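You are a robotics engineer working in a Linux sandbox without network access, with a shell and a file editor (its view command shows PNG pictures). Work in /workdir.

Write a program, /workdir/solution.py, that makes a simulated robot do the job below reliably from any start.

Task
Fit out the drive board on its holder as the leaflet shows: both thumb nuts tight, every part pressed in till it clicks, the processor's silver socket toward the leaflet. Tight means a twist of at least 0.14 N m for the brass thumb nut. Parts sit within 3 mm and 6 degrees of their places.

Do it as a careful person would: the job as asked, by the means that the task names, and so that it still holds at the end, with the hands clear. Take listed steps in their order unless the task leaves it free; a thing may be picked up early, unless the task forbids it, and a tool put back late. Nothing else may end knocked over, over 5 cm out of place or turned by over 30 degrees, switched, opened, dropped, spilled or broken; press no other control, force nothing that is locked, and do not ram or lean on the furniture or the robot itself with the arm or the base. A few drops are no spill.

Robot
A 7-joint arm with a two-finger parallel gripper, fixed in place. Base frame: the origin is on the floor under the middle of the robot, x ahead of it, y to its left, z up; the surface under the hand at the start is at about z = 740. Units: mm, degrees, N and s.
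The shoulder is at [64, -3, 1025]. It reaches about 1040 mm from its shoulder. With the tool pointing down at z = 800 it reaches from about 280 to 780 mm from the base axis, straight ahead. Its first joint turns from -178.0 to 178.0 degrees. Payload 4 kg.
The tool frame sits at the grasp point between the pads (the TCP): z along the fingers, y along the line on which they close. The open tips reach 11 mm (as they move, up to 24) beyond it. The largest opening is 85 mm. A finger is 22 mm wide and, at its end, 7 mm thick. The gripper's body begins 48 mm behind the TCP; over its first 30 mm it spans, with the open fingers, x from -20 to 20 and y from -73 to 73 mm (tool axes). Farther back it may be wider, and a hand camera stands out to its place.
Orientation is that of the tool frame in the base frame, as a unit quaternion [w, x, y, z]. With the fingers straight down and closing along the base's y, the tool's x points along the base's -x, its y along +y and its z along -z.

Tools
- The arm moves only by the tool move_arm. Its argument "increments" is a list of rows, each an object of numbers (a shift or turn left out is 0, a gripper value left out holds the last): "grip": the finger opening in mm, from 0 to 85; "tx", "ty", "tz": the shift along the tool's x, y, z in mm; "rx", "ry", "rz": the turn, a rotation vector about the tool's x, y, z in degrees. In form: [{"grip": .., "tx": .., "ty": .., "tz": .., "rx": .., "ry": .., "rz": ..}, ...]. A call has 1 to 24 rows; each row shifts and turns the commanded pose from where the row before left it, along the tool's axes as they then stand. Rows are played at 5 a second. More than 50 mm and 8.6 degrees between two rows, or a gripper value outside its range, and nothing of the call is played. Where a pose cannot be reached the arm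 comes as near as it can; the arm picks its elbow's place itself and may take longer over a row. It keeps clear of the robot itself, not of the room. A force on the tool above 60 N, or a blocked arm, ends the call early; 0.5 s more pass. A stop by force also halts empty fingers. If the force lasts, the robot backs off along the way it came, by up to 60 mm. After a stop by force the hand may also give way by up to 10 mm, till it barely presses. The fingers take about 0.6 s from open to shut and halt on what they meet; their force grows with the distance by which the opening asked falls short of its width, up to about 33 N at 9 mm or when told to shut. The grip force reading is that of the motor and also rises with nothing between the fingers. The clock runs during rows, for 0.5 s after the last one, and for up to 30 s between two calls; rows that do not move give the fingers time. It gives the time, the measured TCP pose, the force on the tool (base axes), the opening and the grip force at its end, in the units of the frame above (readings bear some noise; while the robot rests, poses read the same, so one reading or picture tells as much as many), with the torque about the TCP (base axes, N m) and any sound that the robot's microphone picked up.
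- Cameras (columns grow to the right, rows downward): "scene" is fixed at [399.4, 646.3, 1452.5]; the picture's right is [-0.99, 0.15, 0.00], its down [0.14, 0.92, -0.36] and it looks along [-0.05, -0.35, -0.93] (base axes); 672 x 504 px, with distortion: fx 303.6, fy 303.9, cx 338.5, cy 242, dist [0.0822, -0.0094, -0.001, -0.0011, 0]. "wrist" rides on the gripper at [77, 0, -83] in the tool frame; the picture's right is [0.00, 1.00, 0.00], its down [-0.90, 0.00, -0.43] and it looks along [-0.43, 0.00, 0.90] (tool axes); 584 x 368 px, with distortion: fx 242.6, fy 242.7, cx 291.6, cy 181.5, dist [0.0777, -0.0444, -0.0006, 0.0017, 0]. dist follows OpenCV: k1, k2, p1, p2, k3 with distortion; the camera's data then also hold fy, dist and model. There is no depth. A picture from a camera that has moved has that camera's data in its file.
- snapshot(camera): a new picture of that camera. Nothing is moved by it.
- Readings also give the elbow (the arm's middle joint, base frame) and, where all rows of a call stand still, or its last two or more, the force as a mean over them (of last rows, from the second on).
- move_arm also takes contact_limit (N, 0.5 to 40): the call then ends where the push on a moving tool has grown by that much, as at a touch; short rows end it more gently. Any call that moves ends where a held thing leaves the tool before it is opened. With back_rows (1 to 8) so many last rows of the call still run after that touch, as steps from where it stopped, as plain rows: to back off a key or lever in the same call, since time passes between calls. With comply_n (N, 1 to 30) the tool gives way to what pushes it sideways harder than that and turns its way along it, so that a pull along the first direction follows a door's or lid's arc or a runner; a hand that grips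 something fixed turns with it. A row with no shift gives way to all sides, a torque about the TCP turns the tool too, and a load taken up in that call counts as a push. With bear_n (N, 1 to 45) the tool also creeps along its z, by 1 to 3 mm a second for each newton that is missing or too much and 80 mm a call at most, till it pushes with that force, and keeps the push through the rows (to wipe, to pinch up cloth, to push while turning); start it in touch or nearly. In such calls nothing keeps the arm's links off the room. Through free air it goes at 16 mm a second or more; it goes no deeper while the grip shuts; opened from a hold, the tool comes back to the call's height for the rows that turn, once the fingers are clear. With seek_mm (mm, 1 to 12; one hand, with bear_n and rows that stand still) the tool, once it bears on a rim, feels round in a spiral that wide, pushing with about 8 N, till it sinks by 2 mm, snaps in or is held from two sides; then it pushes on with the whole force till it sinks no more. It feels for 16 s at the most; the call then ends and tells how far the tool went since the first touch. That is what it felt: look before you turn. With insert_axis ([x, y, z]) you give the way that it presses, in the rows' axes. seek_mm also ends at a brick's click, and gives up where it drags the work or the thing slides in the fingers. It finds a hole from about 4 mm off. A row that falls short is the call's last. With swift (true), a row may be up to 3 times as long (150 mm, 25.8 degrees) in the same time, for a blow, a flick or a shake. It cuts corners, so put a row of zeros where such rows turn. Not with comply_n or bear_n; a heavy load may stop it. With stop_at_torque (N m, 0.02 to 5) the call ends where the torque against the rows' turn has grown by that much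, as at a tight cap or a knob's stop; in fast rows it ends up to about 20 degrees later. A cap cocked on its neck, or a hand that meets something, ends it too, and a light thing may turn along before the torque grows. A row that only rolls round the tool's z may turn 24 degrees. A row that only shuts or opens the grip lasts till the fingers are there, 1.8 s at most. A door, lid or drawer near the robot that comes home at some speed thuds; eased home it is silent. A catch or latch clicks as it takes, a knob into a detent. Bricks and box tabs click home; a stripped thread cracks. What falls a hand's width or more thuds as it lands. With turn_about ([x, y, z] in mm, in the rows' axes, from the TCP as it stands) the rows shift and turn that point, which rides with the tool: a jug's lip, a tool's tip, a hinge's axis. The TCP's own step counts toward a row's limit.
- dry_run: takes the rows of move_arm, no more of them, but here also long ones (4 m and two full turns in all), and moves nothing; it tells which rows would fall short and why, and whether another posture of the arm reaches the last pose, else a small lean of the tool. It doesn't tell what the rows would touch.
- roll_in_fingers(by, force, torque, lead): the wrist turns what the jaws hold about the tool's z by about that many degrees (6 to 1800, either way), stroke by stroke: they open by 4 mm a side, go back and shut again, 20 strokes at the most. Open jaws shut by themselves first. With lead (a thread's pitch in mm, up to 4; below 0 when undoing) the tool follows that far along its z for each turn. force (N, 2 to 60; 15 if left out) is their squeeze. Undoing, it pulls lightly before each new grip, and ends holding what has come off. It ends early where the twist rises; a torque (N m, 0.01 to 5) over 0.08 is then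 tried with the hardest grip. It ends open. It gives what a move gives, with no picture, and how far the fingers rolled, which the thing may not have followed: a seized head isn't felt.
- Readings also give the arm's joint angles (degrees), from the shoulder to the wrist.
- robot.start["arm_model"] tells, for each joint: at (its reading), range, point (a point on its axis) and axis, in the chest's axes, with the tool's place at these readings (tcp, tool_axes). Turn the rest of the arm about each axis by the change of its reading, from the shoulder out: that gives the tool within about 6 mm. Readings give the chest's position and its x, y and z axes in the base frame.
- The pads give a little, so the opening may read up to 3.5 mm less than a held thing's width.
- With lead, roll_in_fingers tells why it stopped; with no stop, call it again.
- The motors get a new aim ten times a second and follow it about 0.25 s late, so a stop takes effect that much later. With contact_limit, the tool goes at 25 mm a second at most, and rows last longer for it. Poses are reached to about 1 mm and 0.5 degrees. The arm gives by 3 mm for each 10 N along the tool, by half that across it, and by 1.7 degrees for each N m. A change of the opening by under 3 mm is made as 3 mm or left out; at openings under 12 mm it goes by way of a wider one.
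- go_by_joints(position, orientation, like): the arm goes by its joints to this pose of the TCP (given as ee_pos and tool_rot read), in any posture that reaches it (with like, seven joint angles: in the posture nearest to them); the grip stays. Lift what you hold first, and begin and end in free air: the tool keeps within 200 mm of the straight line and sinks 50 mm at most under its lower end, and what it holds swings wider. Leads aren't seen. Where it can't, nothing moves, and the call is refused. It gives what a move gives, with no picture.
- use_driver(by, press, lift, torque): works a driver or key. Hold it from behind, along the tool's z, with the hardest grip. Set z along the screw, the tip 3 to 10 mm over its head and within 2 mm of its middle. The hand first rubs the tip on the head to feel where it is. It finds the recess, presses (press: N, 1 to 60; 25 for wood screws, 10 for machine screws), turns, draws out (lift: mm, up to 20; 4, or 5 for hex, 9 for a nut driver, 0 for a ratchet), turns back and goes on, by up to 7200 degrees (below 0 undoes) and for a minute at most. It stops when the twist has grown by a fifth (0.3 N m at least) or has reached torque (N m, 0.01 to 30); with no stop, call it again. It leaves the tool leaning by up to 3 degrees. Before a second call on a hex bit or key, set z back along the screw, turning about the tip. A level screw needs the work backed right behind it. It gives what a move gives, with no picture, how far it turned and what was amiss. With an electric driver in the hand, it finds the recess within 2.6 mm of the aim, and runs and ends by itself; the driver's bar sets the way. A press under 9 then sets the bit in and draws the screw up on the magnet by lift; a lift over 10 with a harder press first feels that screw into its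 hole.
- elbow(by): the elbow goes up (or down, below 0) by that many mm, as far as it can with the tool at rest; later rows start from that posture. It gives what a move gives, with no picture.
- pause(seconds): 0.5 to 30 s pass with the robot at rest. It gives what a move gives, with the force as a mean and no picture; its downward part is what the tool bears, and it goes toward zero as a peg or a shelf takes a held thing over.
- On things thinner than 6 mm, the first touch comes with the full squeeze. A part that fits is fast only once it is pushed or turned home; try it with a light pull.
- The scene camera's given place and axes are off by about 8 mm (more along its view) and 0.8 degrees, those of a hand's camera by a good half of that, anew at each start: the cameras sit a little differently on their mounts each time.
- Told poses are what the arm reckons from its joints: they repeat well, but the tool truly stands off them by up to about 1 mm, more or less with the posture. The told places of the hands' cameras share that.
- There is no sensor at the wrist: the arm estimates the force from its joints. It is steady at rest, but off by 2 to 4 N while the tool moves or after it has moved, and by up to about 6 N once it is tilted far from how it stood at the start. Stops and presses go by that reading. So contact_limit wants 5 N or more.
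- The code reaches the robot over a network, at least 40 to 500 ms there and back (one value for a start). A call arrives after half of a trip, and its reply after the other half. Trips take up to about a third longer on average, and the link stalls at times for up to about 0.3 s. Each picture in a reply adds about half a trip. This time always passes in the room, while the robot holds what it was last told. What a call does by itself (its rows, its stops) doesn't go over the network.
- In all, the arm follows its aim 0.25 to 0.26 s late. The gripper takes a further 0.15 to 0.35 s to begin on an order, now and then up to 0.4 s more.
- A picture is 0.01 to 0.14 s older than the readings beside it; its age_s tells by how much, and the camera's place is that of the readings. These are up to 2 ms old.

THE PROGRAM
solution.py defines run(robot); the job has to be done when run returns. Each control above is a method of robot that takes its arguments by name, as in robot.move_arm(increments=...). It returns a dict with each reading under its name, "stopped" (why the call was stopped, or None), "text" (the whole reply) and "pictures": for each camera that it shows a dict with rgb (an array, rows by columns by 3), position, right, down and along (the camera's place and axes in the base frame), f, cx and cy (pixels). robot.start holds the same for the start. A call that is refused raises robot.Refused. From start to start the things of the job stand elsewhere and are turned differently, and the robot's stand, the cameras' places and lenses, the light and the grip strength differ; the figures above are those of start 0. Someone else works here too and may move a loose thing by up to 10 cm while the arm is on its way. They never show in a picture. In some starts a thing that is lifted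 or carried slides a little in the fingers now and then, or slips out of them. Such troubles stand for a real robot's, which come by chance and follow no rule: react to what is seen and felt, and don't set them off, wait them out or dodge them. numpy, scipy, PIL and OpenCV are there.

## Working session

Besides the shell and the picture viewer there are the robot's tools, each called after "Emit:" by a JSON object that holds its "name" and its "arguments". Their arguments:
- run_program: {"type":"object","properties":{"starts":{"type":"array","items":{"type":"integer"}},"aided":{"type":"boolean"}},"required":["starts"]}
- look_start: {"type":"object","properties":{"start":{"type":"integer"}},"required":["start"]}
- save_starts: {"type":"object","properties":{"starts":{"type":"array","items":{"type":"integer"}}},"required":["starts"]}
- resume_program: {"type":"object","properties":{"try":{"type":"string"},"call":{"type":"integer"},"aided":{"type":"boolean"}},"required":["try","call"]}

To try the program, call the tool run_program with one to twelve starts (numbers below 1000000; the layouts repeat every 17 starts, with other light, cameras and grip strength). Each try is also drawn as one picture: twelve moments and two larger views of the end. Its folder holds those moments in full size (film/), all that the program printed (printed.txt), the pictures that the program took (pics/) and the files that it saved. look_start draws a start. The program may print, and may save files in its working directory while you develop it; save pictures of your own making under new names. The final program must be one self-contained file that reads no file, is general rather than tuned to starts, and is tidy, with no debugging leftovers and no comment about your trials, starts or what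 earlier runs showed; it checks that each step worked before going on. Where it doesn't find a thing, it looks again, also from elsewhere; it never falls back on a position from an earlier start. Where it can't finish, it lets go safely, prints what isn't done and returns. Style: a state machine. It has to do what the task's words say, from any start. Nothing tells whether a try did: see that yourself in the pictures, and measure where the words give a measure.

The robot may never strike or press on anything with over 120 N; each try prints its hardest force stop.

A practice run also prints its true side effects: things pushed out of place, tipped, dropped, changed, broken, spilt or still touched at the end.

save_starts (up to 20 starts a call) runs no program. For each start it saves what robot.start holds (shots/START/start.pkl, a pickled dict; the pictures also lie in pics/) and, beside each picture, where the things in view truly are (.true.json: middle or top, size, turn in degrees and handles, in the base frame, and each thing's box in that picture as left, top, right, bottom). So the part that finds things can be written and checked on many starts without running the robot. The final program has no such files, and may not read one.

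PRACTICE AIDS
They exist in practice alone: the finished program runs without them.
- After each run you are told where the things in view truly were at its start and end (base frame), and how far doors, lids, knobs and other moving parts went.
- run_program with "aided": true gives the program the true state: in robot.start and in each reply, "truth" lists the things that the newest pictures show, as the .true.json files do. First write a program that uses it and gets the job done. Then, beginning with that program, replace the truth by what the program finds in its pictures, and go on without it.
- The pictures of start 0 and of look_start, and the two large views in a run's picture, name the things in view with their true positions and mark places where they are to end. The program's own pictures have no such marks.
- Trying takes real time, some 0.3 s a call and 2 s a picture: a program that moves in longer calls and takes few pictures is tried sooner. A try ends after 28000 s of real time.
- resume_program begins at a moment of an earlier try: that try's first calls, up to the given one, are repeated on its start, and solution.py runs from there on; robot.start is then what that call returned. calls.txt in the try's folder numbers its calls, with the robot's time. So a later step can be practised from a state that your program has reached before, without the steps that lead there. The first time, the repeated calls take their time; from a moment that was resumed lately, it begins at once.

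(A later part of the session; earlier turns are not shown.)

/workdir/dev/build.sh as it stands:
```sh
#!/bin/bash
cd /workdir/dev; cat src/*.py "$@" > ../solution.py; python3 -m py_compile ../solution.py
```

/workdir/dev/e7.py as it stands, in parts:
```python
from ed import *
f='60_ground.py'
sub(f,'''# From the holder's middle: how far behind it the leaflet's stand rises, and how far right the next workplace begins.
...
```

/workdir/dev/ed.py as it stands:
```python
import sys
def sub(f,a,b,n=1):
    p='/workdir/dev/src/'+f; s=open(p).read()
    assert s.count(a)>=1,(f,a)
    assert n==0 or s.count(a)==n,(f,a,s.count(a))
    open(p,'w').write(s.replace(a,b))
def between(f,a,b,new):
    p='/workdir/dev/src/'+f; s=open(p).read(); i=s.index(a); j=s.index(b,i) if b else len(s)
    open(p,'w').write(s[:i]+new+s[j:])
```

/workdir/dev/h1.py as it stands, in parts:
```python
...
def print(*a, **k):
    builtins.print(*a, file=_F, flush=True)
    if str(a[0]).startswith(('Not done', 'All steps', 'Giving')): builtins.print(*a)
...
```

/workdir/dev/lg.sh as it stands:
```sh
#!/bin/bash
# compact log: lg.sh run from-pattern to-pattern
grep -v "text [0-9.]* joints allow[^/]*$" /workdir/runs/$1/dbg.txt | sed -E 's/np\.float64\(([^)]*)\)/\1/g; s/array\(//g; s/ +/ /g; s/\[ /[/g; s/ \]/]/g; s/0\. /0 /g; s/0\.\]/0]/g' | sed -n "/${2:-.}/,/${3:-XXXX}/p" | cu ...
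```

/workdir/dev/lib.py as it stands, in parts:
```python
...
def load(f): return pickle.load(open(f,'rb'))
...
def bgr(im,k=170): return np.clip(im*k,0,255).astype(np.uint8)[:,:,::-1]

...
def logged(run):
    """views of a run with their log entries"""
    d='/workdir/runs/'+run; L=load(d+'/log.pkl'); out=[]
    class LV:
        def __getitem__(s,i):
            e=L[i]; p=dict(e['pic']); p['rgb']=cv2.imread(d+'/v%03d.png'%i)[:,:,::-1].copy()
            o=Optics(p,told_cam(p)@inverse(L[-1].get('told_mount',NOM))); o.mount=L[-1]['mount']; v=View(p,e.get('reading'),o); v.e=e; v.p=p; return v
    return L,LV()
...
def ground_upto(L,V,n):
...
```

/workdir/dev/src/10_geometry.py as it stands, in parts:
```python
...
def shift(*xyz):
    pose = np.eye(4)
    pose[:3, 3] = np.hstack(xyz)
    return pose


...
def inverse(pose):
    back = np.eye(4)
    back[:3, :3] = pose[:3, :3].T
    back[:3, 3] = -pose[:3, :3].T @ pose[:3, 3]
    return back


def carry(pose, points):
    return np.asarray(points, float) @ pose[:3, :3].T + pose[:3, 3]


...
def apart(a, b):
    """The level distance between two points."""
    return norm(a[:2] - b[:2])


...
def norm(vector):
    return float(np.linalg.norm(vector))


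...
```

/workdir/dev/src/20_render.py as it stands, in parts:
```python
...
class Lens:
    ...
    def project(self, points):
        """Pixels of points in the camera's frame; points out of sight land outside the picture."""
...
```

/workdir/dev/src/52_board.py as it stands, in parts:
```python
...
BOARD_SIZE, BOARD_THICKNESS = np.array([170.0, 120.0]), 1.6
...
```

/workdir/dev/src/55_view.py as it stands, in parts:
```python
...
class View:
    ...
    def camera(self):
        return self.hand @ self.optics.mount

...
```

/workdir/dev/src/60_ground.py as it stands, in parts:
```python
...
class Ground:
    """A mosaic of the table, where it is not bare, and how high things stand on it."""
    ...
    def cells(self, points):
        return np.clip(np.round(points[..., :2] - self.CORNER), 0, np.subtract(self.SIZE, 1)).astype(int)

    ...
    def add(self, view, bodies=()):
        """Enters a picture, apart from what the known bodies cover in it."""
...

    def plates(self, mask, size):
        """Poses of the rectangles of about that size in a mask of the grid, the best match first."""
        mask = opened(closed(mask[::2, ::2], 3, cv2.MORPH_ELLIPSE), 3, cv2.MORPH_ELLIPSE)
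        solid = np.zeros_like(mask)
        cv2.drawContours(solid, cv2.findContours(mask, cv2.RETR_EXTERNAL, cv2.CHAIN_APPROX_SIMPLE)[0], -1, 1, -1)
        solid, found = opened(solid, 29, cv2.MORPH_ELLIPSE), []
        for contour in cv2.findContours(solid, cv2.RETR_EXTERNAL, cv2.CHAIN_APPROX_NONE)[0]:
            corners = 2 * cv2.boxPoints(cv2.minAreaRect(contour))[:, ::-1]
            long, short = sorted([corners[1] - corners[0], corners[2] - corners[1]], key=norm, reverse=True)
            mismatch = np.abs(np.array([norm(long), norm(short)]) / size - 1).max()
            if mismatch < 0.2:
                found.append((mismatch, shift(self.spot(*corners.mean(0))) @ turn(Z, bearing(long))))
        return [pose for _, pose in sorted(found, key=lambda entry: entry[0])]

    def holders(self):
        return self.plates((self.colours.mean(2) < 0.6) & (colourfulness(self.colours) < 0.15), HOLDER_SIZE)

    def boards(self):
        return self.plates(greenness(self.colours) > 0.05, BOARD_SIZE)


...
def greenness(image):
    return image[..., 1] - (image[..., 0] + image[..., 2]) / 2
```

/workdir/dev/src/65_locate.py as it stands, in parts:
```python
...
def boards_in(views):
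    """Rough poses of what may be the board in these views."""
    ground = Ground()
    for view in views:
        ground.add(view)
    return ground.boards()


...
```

View /tmp/a.png

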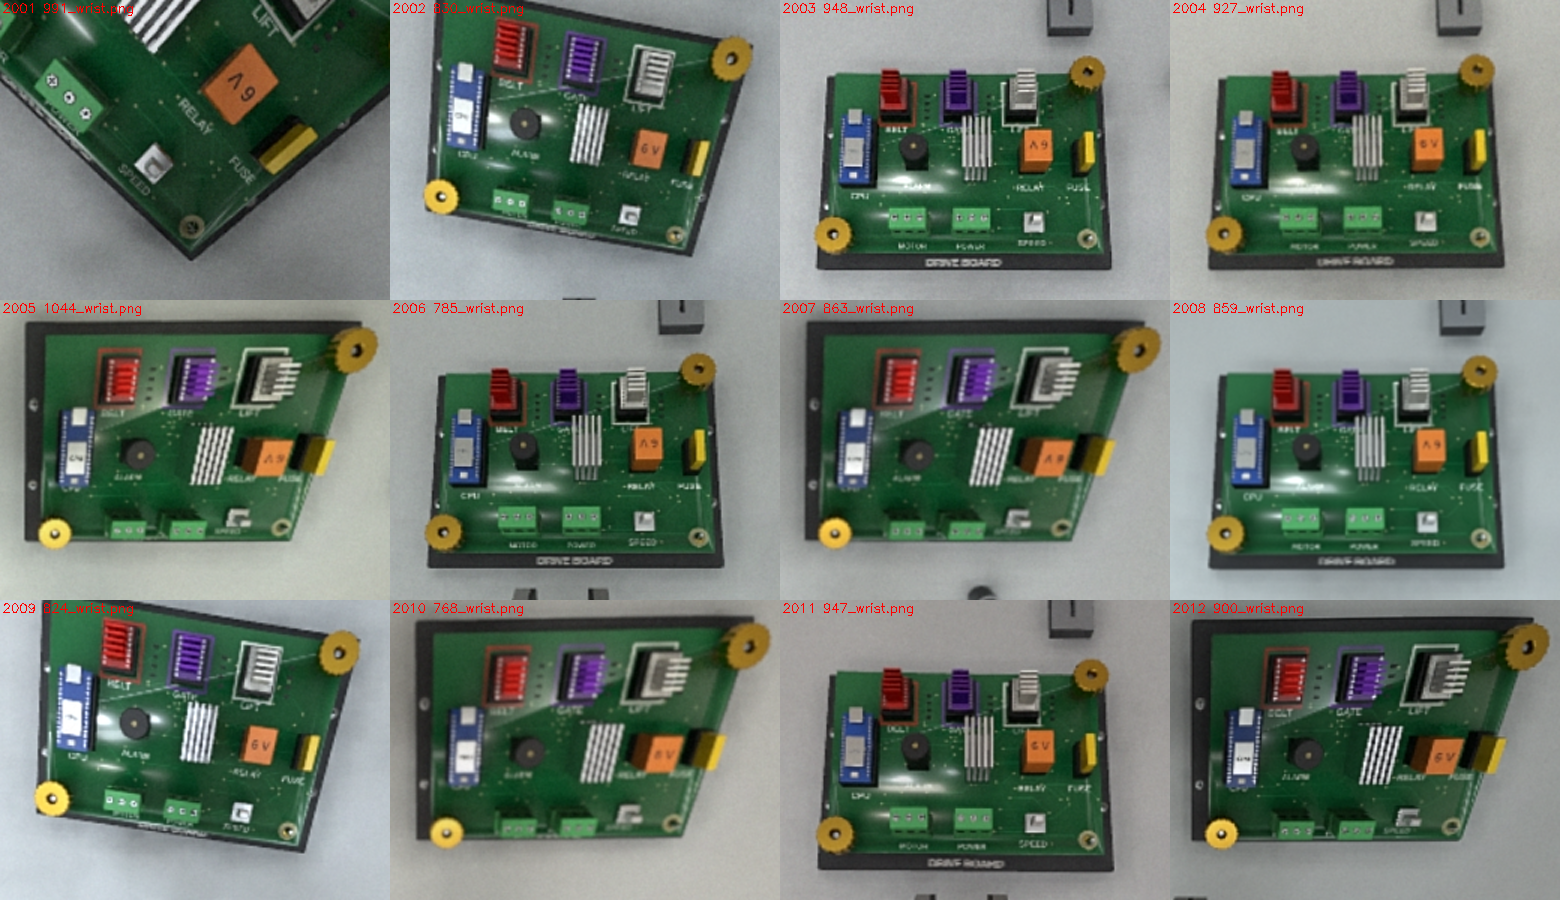

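```bash
cd /workdir/dev; cat > t57.py <<'E'
from lib import *
L,V=logged('062_start212'); n=91
g=ground_upto(L,V,30); F=g.leaflet
a,u=np.meshgrid(np.arange(-212,212,1/3),np.arange(300,0,-1/3))
P=carry(F,np.dstack([a,-2+u*0.5,u*0.866]))
best=np.zeros(a.shape); out=np.zeros(a.shape+(3,),np.float32); N=carry(F@shift(0,-0.866,0.5),np.zeros(3))-F[:3,3]
for i in range(len(L)):
    v=V[i]; C=carry(inverse(v.camera),P[::30,::30])
    if not (C[...,2]>50).any(): continue
    C=carry(inverse(v.camera),P); px=v.lens.project(C).astype(np.float32)
    ok=(px[...,0]>3)&(px[...,0]<580)&(px[...,1]>3)&(px[...,1]<190)&(C[...,2]>50)&(np.abs(C[...,:2]).max(-1)<1.3*C[...,2])
    d=v.camera[:3,3]-P; r=np.linalg.norm(d,axis=2); q=ok*np.maximum(d@N/r,0)/r
    m=q>best; best[m]=q[m]; out[m]=cv2.remap(v.image,px,None,cv2.INTER_CUBIC)[m]
cv2.imwrite('/tmp/a.png',bgr(out,190))
E
OMP_NUM_THREADS=1 python3 t57.py; ls /workdir /workdir/*.png 2>/dev/null | head -30; cat src/53_kinds.py
```

```text
/workdir:
__pycache__
dev
pics
runs
shots
solution.py
start0
# The tool's pose in a part's frame, the width between the pads, and how much it counts against a plan.
Grasp = namedtuple("Grasp", "tool width cost")
ACROSS_X, ACROSS_Y = (90, 270), (0, 180)
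SPINS = [turn(Z, angle) for angle in range(0, 360, 15)]


def from_above(headings, width, tips, leans=(0, -7, 7, -14, 14), at=(0, 0), cost=0.0):
    """Grasps of an upright part with the fingertips reaching down to a height."""
    return [Grasp(downward((*at, tips + PAD * abs(toward(lean)[1])), heading, lean) @ shift(0, 0, -tip_reach(width)),
                  width, cost + abs(lean) / 2) for heading in headings for lean in leans]


def by_the_ends(lean):
    """A slanting pinch of the fuse as it lies flat, which leaves its blades free."""
    tips = np.array([9.3, 0, -2]) + PAD * np.array([-toward(lean)[0], 0, toward(lean)[1]])
    return Grasp(turn(Y, -90) @ downward(tips, 0, lean) @ shift(0, 0, -tip_reach(18.8)), 18.8, abs(lean - 42))


class Kind:
    """A sort of part.

    colour: the material that gives it away; turns: how often it repeats in a full turn; is_round: whether its body is;
    rests: the turns that lay it on each side it can rest on; topples: turns from which it falls upright by itself;
    grasps: the ways to hold it for fitting; ready: its axis that points up when one of these can be taken;
    entry: how far over its seat it starts to go in."""

    def __init__(self, name, shape, colour, turns, rests, grasps, ready=Z, entry=None, is_round=False, topples=()):
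        self.name, self.shape, self.colour, self.turns, self.grasps = name, shape, colour, turns, grasps
        self.ready, self.entry, self.is_round = ready, entry or -shape.low[2], is_round
        self.twins = [turn(Z, angle) for angle in range(0, 360, 360 // turns)]
        self.rests, self.topples = [[self.resting(turn(vector)) for vector in vectors] for vectors in (rests, topples)]

    def resting(self, pose):
        """That orientation, resting on the plane z = 0 with the part's middle over the origin."""
        pose = placed(pose, np.zeros(3)) @ shift(-self.shape.middle)
        return raised(pose, -carry(pose, self.shape.corners)[:, 2].min())

    def same_side(self, pose, other):
        """Whether the part lies on the same side in both poses."""
        return any((pose @ twin)[2, :3] @ other[2, :3] > 0.95 for twin in (SPINS if self.is_round else self.twins))

    def slant(self, pose):
        """How far the part has to be tipped before it can be taken for fitting."""
        return min(angle_between((pose @ twin)[2, :3], self.ready) for twin in self.twins)


def driver(colour):
    return Kind(colour + " driver", driver_shape(colour), colour, 2, (103 * Y, 0 * Y, 105 * X, 180 * Y),
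                from_above(ACROSS_X, 10, 6))


# The board is held by its heat sink.
BOARDS = Kind("board", BOARD, "board", 1, (0 * Y,),
              from_above(ACROSS_X, 16, 10, range(-55, 31, 5), (7, 0))
              + from_above(ACROSS_Y, 30, 10, range(-55, 31, 5), (7, 0), 2), entry=13)
NUTS = Kind("thumb nut", NUT, "brass", 24, (0 * Y, 50 * Y, 90 * Y, 180 * Y), from_above([0], 21, 4, [0]), entry=11.4,
            is_round=True)
PROCESSORS = Kind("processor", PROCESSOR, "blue", 1, (0 * Y, 82 * Y, -82 * Y, 180 * Y),
                  from_above(ACROSS_X, 17.8, 0.7, (0, -7, 7)), topples=(75 * X, -75 * X))
RED_DRIVER, PURPLE_DRIVER, WHITE_DRIVER = driver("red"), driver("purple"), driver("white")
BUZZERS = Kind("buzzer", BUZZER, "black", 2, (0 * Y, 90 * Y, 180 * Y), from_above(range(0, 360, 15), 17, 2, (0, -7, 7)),
               is_round=True)
RELAYS = Kind("relay", RELAY, "orange", 2, (90 * Y, 0 * Y, 90 * X, 180 * Y),
              from_above(ACROSS_X, 15.3, 3) + from_above(ACROSS_Y, 18.8, 3))
FUSES = Kind("fuse", FUSE, "yellow", 2, (90 * Y, 90 * X, 180 * Y), [by_the_ends(lean) for lean in (37, 42)], ready=X)
TERMINALS = Kind("terminal block", TERMINAL, "green", 2, (-90 * X, 0 * X, 90 * Y, 180 * Y),
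                 from_above(ACROSS_Y, 11.9, 3) + from_above(ACROSS_X, 20.7, 3, cost=4))
KNOBS = Kind("knob", KNOB, "black", 24, (0 * Y, 90 * Y, 180 * Y), from_above([0], 18.7, 4, [0]), entry=8.9,
             is_round=True)

Step = namedtuple("Step", "name kind seat")


def on_socket(name, kind, at):
    return Step(name, kind, shift(*at, SOCKETS[at][0][2][1]))


# The leaflet's steps, with each seat in the board's frame. The board's y points at the leaflet.
STEPS = (
    Step("board", BOARDS, np.eye(4)),
    Step("first thumb nut", NUTS, shift(-76, -51, 0)),
    Step("second thumb nut", NUTS, shift(76, 51, 0)),
    on_socket("processor", PROCESSORS, (-66, 2)),
    on_socket("red driver", RED_DRIVER, (-44, 38)),
    on_socket("purple driver", PURPLE_DRIVER, (-4, 38)),
    on_socket("white driver", WHITE_DRIVER, (36, 38)),
    on_socket("buzzer", BUZZERS, (-30, 0)),
    on_socket("relay", RELAYS, (42, -1)),
    on_socket("fuse", FUSES, (72, -1)),
    on_socket("first terminal block", TERMINALS, (-32, -44)),
    on_socket("second terminal block", TERMINALS, (4, -44)),
    Step("knob", KNOBS, shift(42, -42, 7.4)),
)
RIVALS = list(dict.fromkeys(step.kind for step in STEPS[1:]))

Traceback (most recent call last):
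  File "/workdir/dev/t57.py", line 5, in <module>
    P=carry(F,np.dstack([a,-2+u*0.5,u*0.866]))
  File "/workdir/dev/src/10_geometry.py", line 44, in carry
    return np.asarray(points, float) @ pose[:3, :3].T + pose[:3, 3]
                                       ~~~~^^^^^^^^
TypeError: 'NoneType' object is not subscriptable
```

View /tmp/a.png

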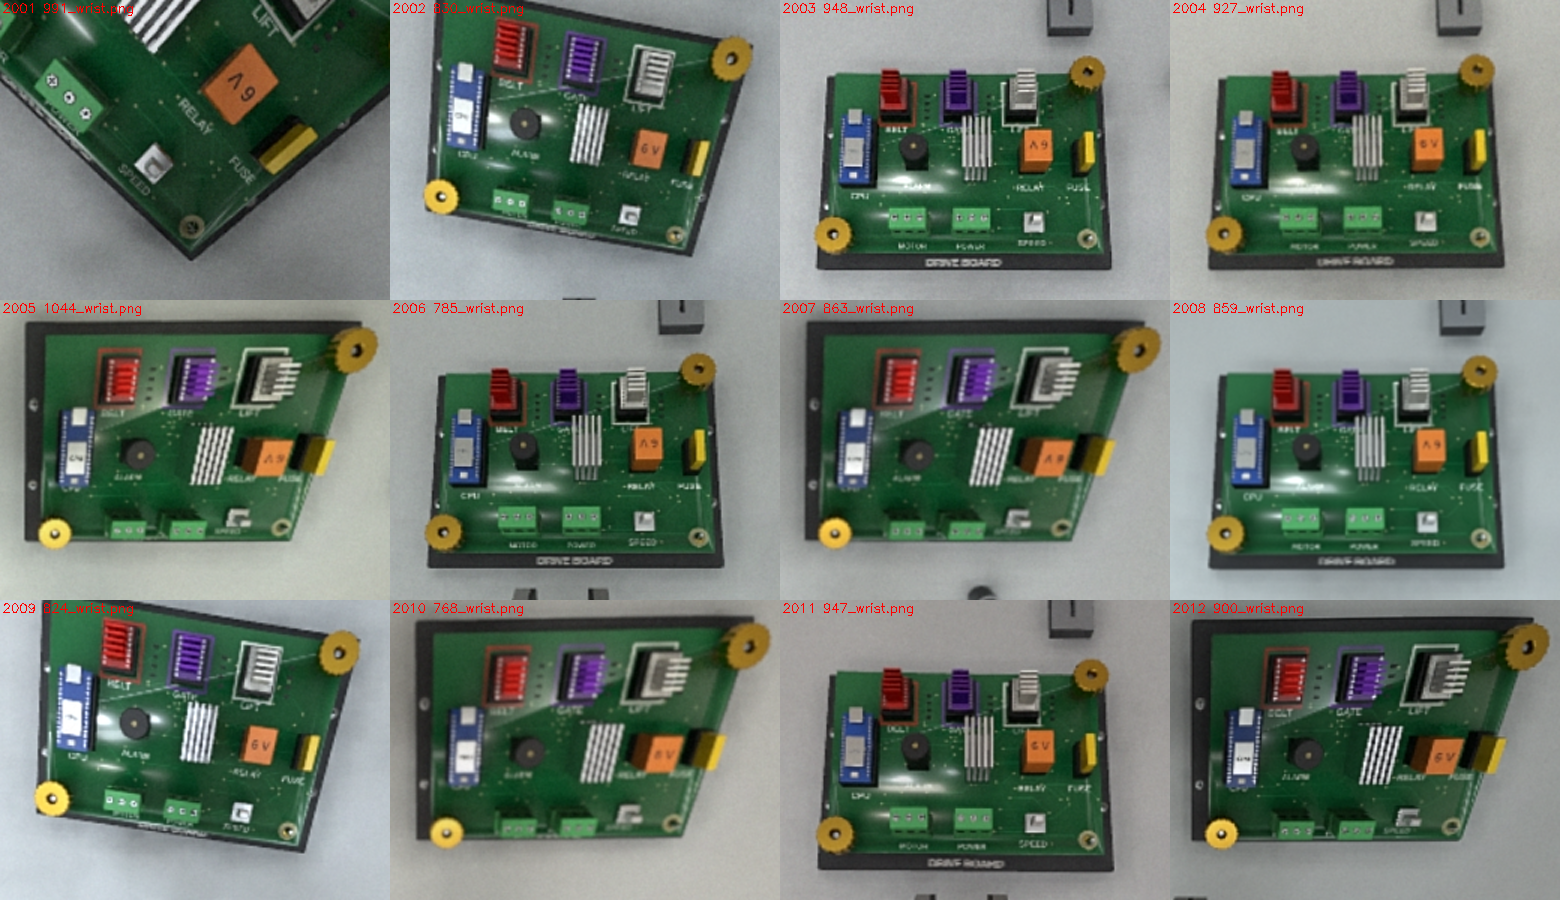

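```bash
cd /workdir/dev; sed -i 's/g=ground_upto(L,V,30); F=g.leaflet/g=ground_upto(L,V,30); g.find_leaflet(L[30]["holder"]); F=g.leaflet/' t57.py; OMP_NUM_THREADS=1 python3 t57.py; python3 - <<'E'
import pickle
L=pickle.load(open('/workdir/runs/062_start212/log.pkl','rb'))
print([e['name'] for e in L[:32]])
E
```

```text
['look_over_table', 'look_over_table', 'look_over_table', 'look_over_table', 'look_over_table', 'look_over_table', 'look_over_table', 'look_over_table', 'look_over_table', 'measure_holder', 'measure_holder', 'measure_holder', 'measure_holder', 'measure_holder', 'measure_holder', 'measure_holder', 'measure_holder', 'measure_holder', 'measure_holder', 'measure_holder', 'measure_holder', 'look_over_table', 'look_over_table', 'look_over_table', 'look_over_table', 'look_over_table', 'look_over_table', 'look_over_table', 'look_over_table', 'look_over_table', 'look_over_table', 'look_over_table']
```

View /tmp/a.png

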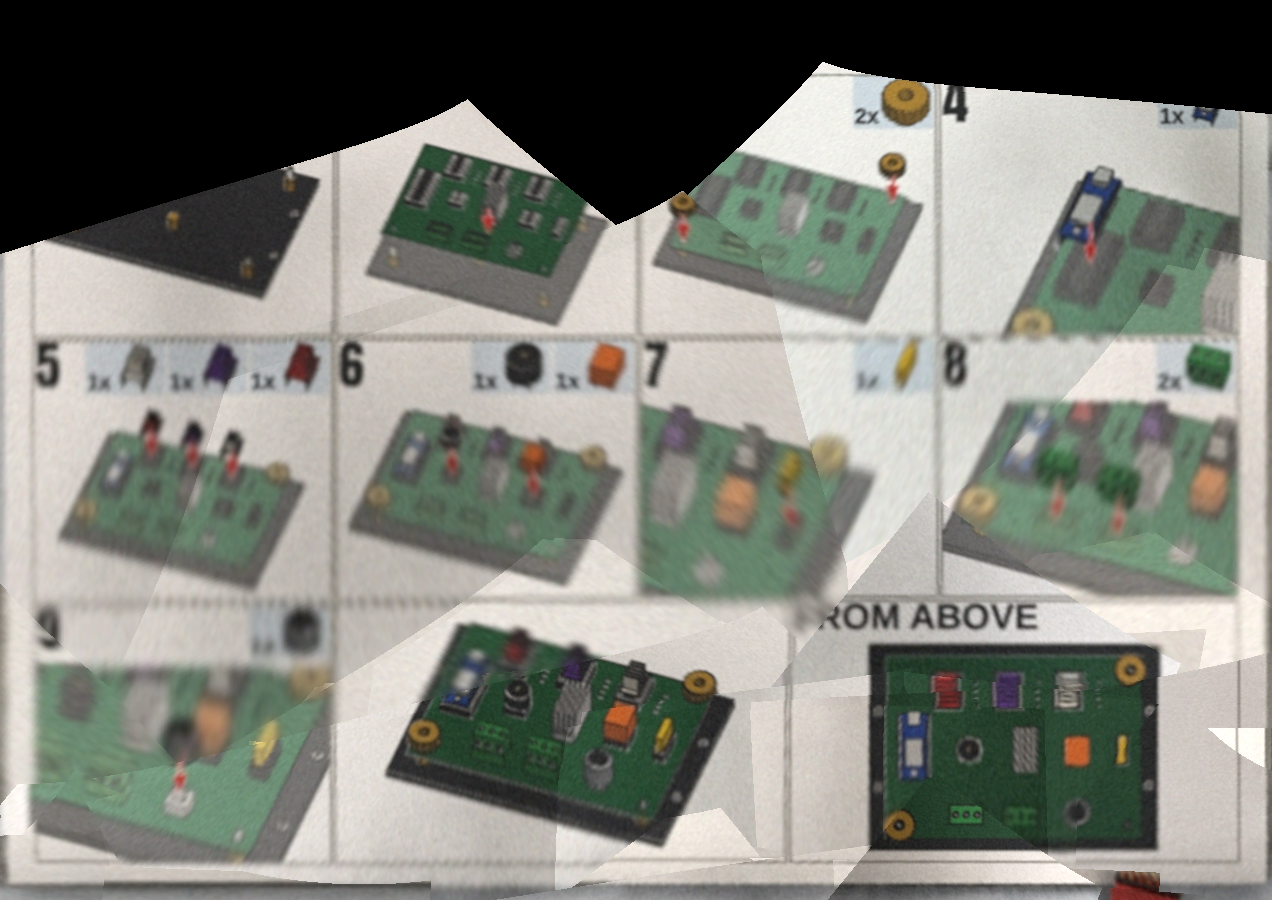

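```bash
cd /workdir/dev; python3 - <<'E'
import cv2,numpy as np,glob
ims=[]
for r,f,t in (('2004','927','+90 -90'),('2006','785','+90 +90'),('2003','948','-90 +90')):
    im=cv2.imread(f'/workdir/runs/065_start{r}/pics/{f}_wrist.png')
    o=cv2.resize(im[130:190,225:345],None,fx=4,fy=4,interpolation=cv2.INTER_CUBIC); cv2.putText(o,r+' '+t,(2,14),0,0.5,(0,0,255),1); ims.append(o)
cv2.imwrite('/tmp/a.png',np.hstack(ims))
E
grep -n "TERMINAL = " -A6 src/50_parts.py; W=150 ./lg.sh 062_start212 | head -8
```

```text
38:TERMINAL = Shape([box("green", 20.7, 11.9, (0, 13.7)), box("green", 17.7, 7.5, (-7.9, 0))]
39-                 + [box("black", (x - 1.8, x + 1.8), (side * 6.0, side * 5.95), (3.5, 8.2))
40-                    for x in (-7, 0, 7) for side in (-1, 1)]
41-                 + [disc("steel", 4, (13.7, 14.1), (x, 0), 8) for x in (-7, 0, 7)])
42-PROCESSOR = Shape([box("blue", 17.8, 42.7, (2.5, 4)), box("steel", 11, (-13.3, 5), (4, 7.2)),
43-                   box("steel", 7.7, (13.9, 22.8), (4, 7.4)), box("steel", 3.5, (-19.3, -16.1), (4, 5))]
44-                  + headers(7.62, 38) + [box("pin", (side * 7.3, side * 7.9), 36, (-6.6, 0)) for side in (-1, 1)])
[8 v0] survey board
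[46 v9] measure_holder board
 holder [569.47 95.34 739.71] [-4.8 -4.5 2.93] [76.96 0.01 -83.36] [0.05 0.02 0.05]
[178] plan board: FIT c0 w16 lean -1>-0 from [595.05 413.78] to [569.47 95.34]
 v34 refit ([-0.39, -0.25, 1.16, -0.38, 0.06, -0.06]), 'err [-0.51 0.63 -0.88] yaw -22.0 tilt 0') flaw 0
 gripped 15.5 22 [0 0.16 0.06 0.2 -0 0]
 v35 align share 0.76 [-0.23 0.38 0.38 -0.02 0.16 -0.02] 15.5 err [-0.75 0.98 -0.69] yaw -90.0 tilt 1
 insert 5 0 at [-1. -0.5 10.9] F [0.8, -1.8, -1.6] w 15.5
```

View /tmp/a.png

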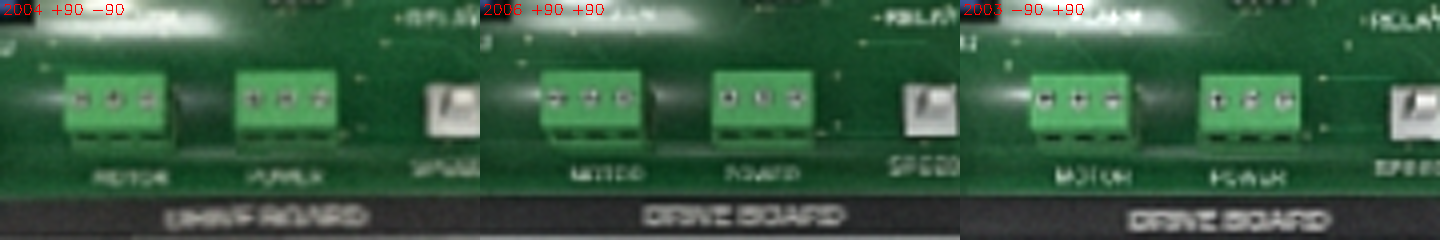

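```bash
cd /workdir/dev; grep -n "def boards_in" -A16 src/*.py | cut -d- -f3- ; grep -n "def search_board" -A32 src/65_locate.py | cut -d- -f2-; cat > t58.py <<'E'
from lib import *
for d in sorted(glob.glob('/workdir/runs/06[12]*')):
    L,V=logged(os.path.basename(d)); n=next(i for i,e in enumerate(L) if e['name']=='pick')
    print(os.path.basename(d),''.join(e['name'][0] for e in L[:n]))
L,V=logged('062_start212'); g=Ground()
for i in range(9): g.add(V[i])
a,b=g.cells(np.array([400,200.,0])),g.cells(np.array([800,650.,0])); s=np.s_[a[0]:b[0],a[1]:b[1]]
print([p[:2,3] for p in boards_in([V[i] for i in range(9)])])
cv2.imwrite('/tmp/a.png',np.hstack([bgr(g.colours[s],200)[::-1,::-1],np.dstack([(greenness(g.colours[s])>0.05)[::-1,::-1]*np.uint8(255)]*3)]))
E
OMP_NUM_THREADS=1 python3 t58.py
```

```text
src/65_locate.py:108:def boards_in(views):
    """Rough poses of what may be the board in these views."""
    ground = Ground()
    for view in views:
        ground.add(view)
    return ground.boards()


def search_board(view, guess):
    """The board's pose near a rough guess, either way round, flat or aslant on something; None if it doesn't show."""
    poses = [guess @ shift(x, y, z) @ turn(Z, yaw + flip)
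             for x, y, yaw in lattice((-24, 24), (-24, 24), (-8, 8), 4) for flip in (0, 180) for z in (0, 12, 24)]
    best = poses[board_match(view, poses).argmax()]
    pose, _ = locate_board(view, best, (5, 5, 10, 8, 8, 3), searches=(12, 7, 4, 3, 2.5))
    if pose[2, 3] < guess[2, 3] + 4 and angle_between(pose[:3, 2], Z) < 2:
        flat = shift(*pose[:2, 3], guess[2, 3]) @ turn(Z, bearing(pose[:3, 0]))
        pose, _ = locate_board(view, flat, (4, 4, 2, 1, 1, 3), searches=(4, 3, 2.5))
116:def search_board(view, guess):
    """The board's pose near a rough guess, either way round, flat or aslant on something; None if it doesn't show."""
    poses = [guess @ shift(x, y, z) @ turn(Z, yaw + flip)
             for x, y, yaw in lattice((-24, 24), (-24, 24), (-8, 8), 4) for flip in (0, 180) for z in (0, 12, 24)]
    best = poses[board_match(view, poses).argmax()]
    pose, _ = locate_board(view, best, (5, 5, 10, 8, 8, 3), searches=(12, 7, 4, 3, 2.5))
    if pose[2, 3] < guess[2, 3] + 4 and angle_between(pose[:3, 2], Z) < 2:
        flat = shift(*pose[:2, 3], guess[2, 3]) @ turn(Z, bearing(pose[:3, 0]))
        pose, _ = locate_board(view, flat, (4, 4, 2, 1, 1, 3), searches=(4, 3, 2.5))
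    return pose if shows_board(view, pose) else None


061_start52 lllllllllmmmmmmmmmmmmf
061_start54 lllllllllmmmmmmmmmmmmf
061_start57 lllllllllmmmmmmmmmmmmf
061_start75 lllllllllmmmmmmmmmmmmf
062_start204 lllllllllmmmmmmmmmmmmf
062_start205 lllllllllmmmmmmmmmmmmf
062_start206 lllllllllmmmmmmmmmmmmf
062_start207 lllllllllmmmmmmmmmmmmf
062_start208 lllllllllmmmmmmmmmmmf
062_start209 lllllllllmmmmmmmmmmmmf
062_start210 lllllllllmmmmmmmmmmmmf
062_start211 lllllllllmmmmmmmmmmmmf
062_start212 lllllllllmmmmmmmmmmmmllllllllllllf
062_start213 lllllllllmmmmmmmmmmmmf
062_start214 lllllllllmmmmmmmmmmmmf
062_start215 lllllllllmmmmmmmmmmmmf
[]
```

View /tmp/a.png

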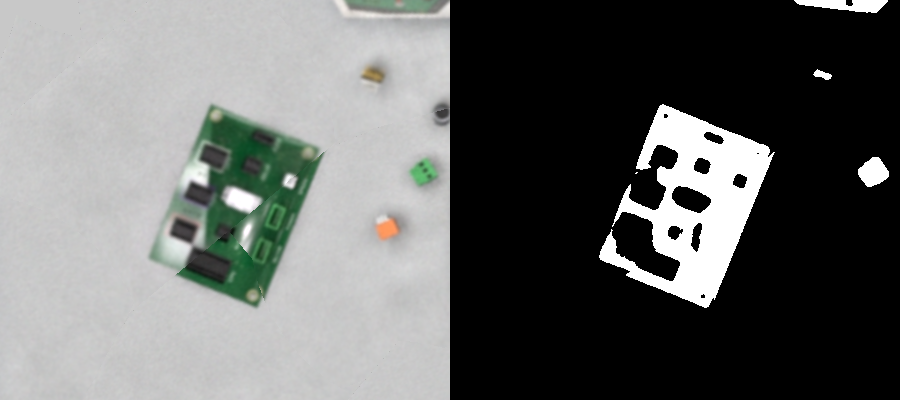

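```bash
cd /workdir/dev; cat > e8.py <<'E'
from ed import *
f='60_ground.py'
sub(f,'''    def plates(self, mask, size):
        """Poses of the rectangles of about that size in a mask of the grid, the best match first."""
''','''    def plates(self, mask, size, fill=np.asarray):
        """Poses of the rectangles of about that size in a mask of the grid, the best match first."""
''')
sub(f,'''        cv2.drawContours(solid, cv2.findContours(mask, cv2.RETR_EXTERNAL, cv2.CHAIN_APPROX_SIMPLE)[0], -1, 1, -1)
''','''        for contour in cv2.findContours(mask, cv2.RETR_EXTERNAL, cv2.CHAIN_APPROX_SIMPLE)[0]:
            cv2.fillPoly(solid, [fill(contour)], 1)
''')
sub(f,'''        return self.plates(greenness(self.colours) > 0.05, BOARD_SIZE)
''','''        """Green plates, and then the hulls of green patches, since glare may eat into the board's outline."""
        green = greenness(self.colours) > 0.05
        return self.plates(green, BOARD_SIZE) + self.plates(green, BOARD_SIZE, cv2.convexHull)
''')
E
python3 e8.py; cat > t58.py <<'E'
from lib import *
for d in sorted(glob.glob('/workdir/runs/06[012]*')+glob.glob('/workdir/runs/058*')):
    L,V=logged(os.path.basename(d)); B=next(e['board'] for e in L if e['board'] is not None)
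    vs=[V[i] for i in range(9)]; g=Ground()
    for v in vs: g.add(v)
    print(os.path.basename(d),[int(apart(p[:3,3],B[:3,3])) for p in g.boards()],[int(apart(p[:3,3],L[-1]['holder'][:3,3])) for p in g.holders()])
E
OMP_NUM_THREADS=1 python3 t58.py
```

```text
058_start100 [1, 1] [1]
058_start103 [1, 1] [0]
058_start107 [2, 2] [2]
058_start108 [14, 1] [1]
058_start119 [1, 1] [1]
058_start122 [0, 0] [1]
058_start141 [1, 1] [1]
058_start169 [0, 0, 820] [1]
058_start180 [0, 0] [1]
058_start185 [1, 1] [0]
058_start194 [1, 1] [1]
058_start80 [1, 0] [1]
060_start141 [2, 1] [0]
060_start54 [0, 0] [1]
060_start79 [0, 0] [0]
061_start52 [3, 0] [0]
061_start54 [0, 0] [0]
061_start57 [15, 1] [1]
061_start75 [0, 0] [0]
062_start204 [1, 1] [1]
062_start205 [2, 1] [0]
062_start206 [0, 0] [1]
062_start207 [0, 0] [1]
062_start208 [1, 1, 783] [2]
062_start209 [1, 1] [2]
062_start210 [14, 1] [2]
062_start211 [1, 1] [2]
062_start212 [2] [1]
062_start213 [15, 1] [1]
062_start214 [0, 0, 762] [1]
062_start215 [0, 0] [0]
```

```bash
cd /workdir/dev; ./build.sh h1.py
```

```text
(no output)
```

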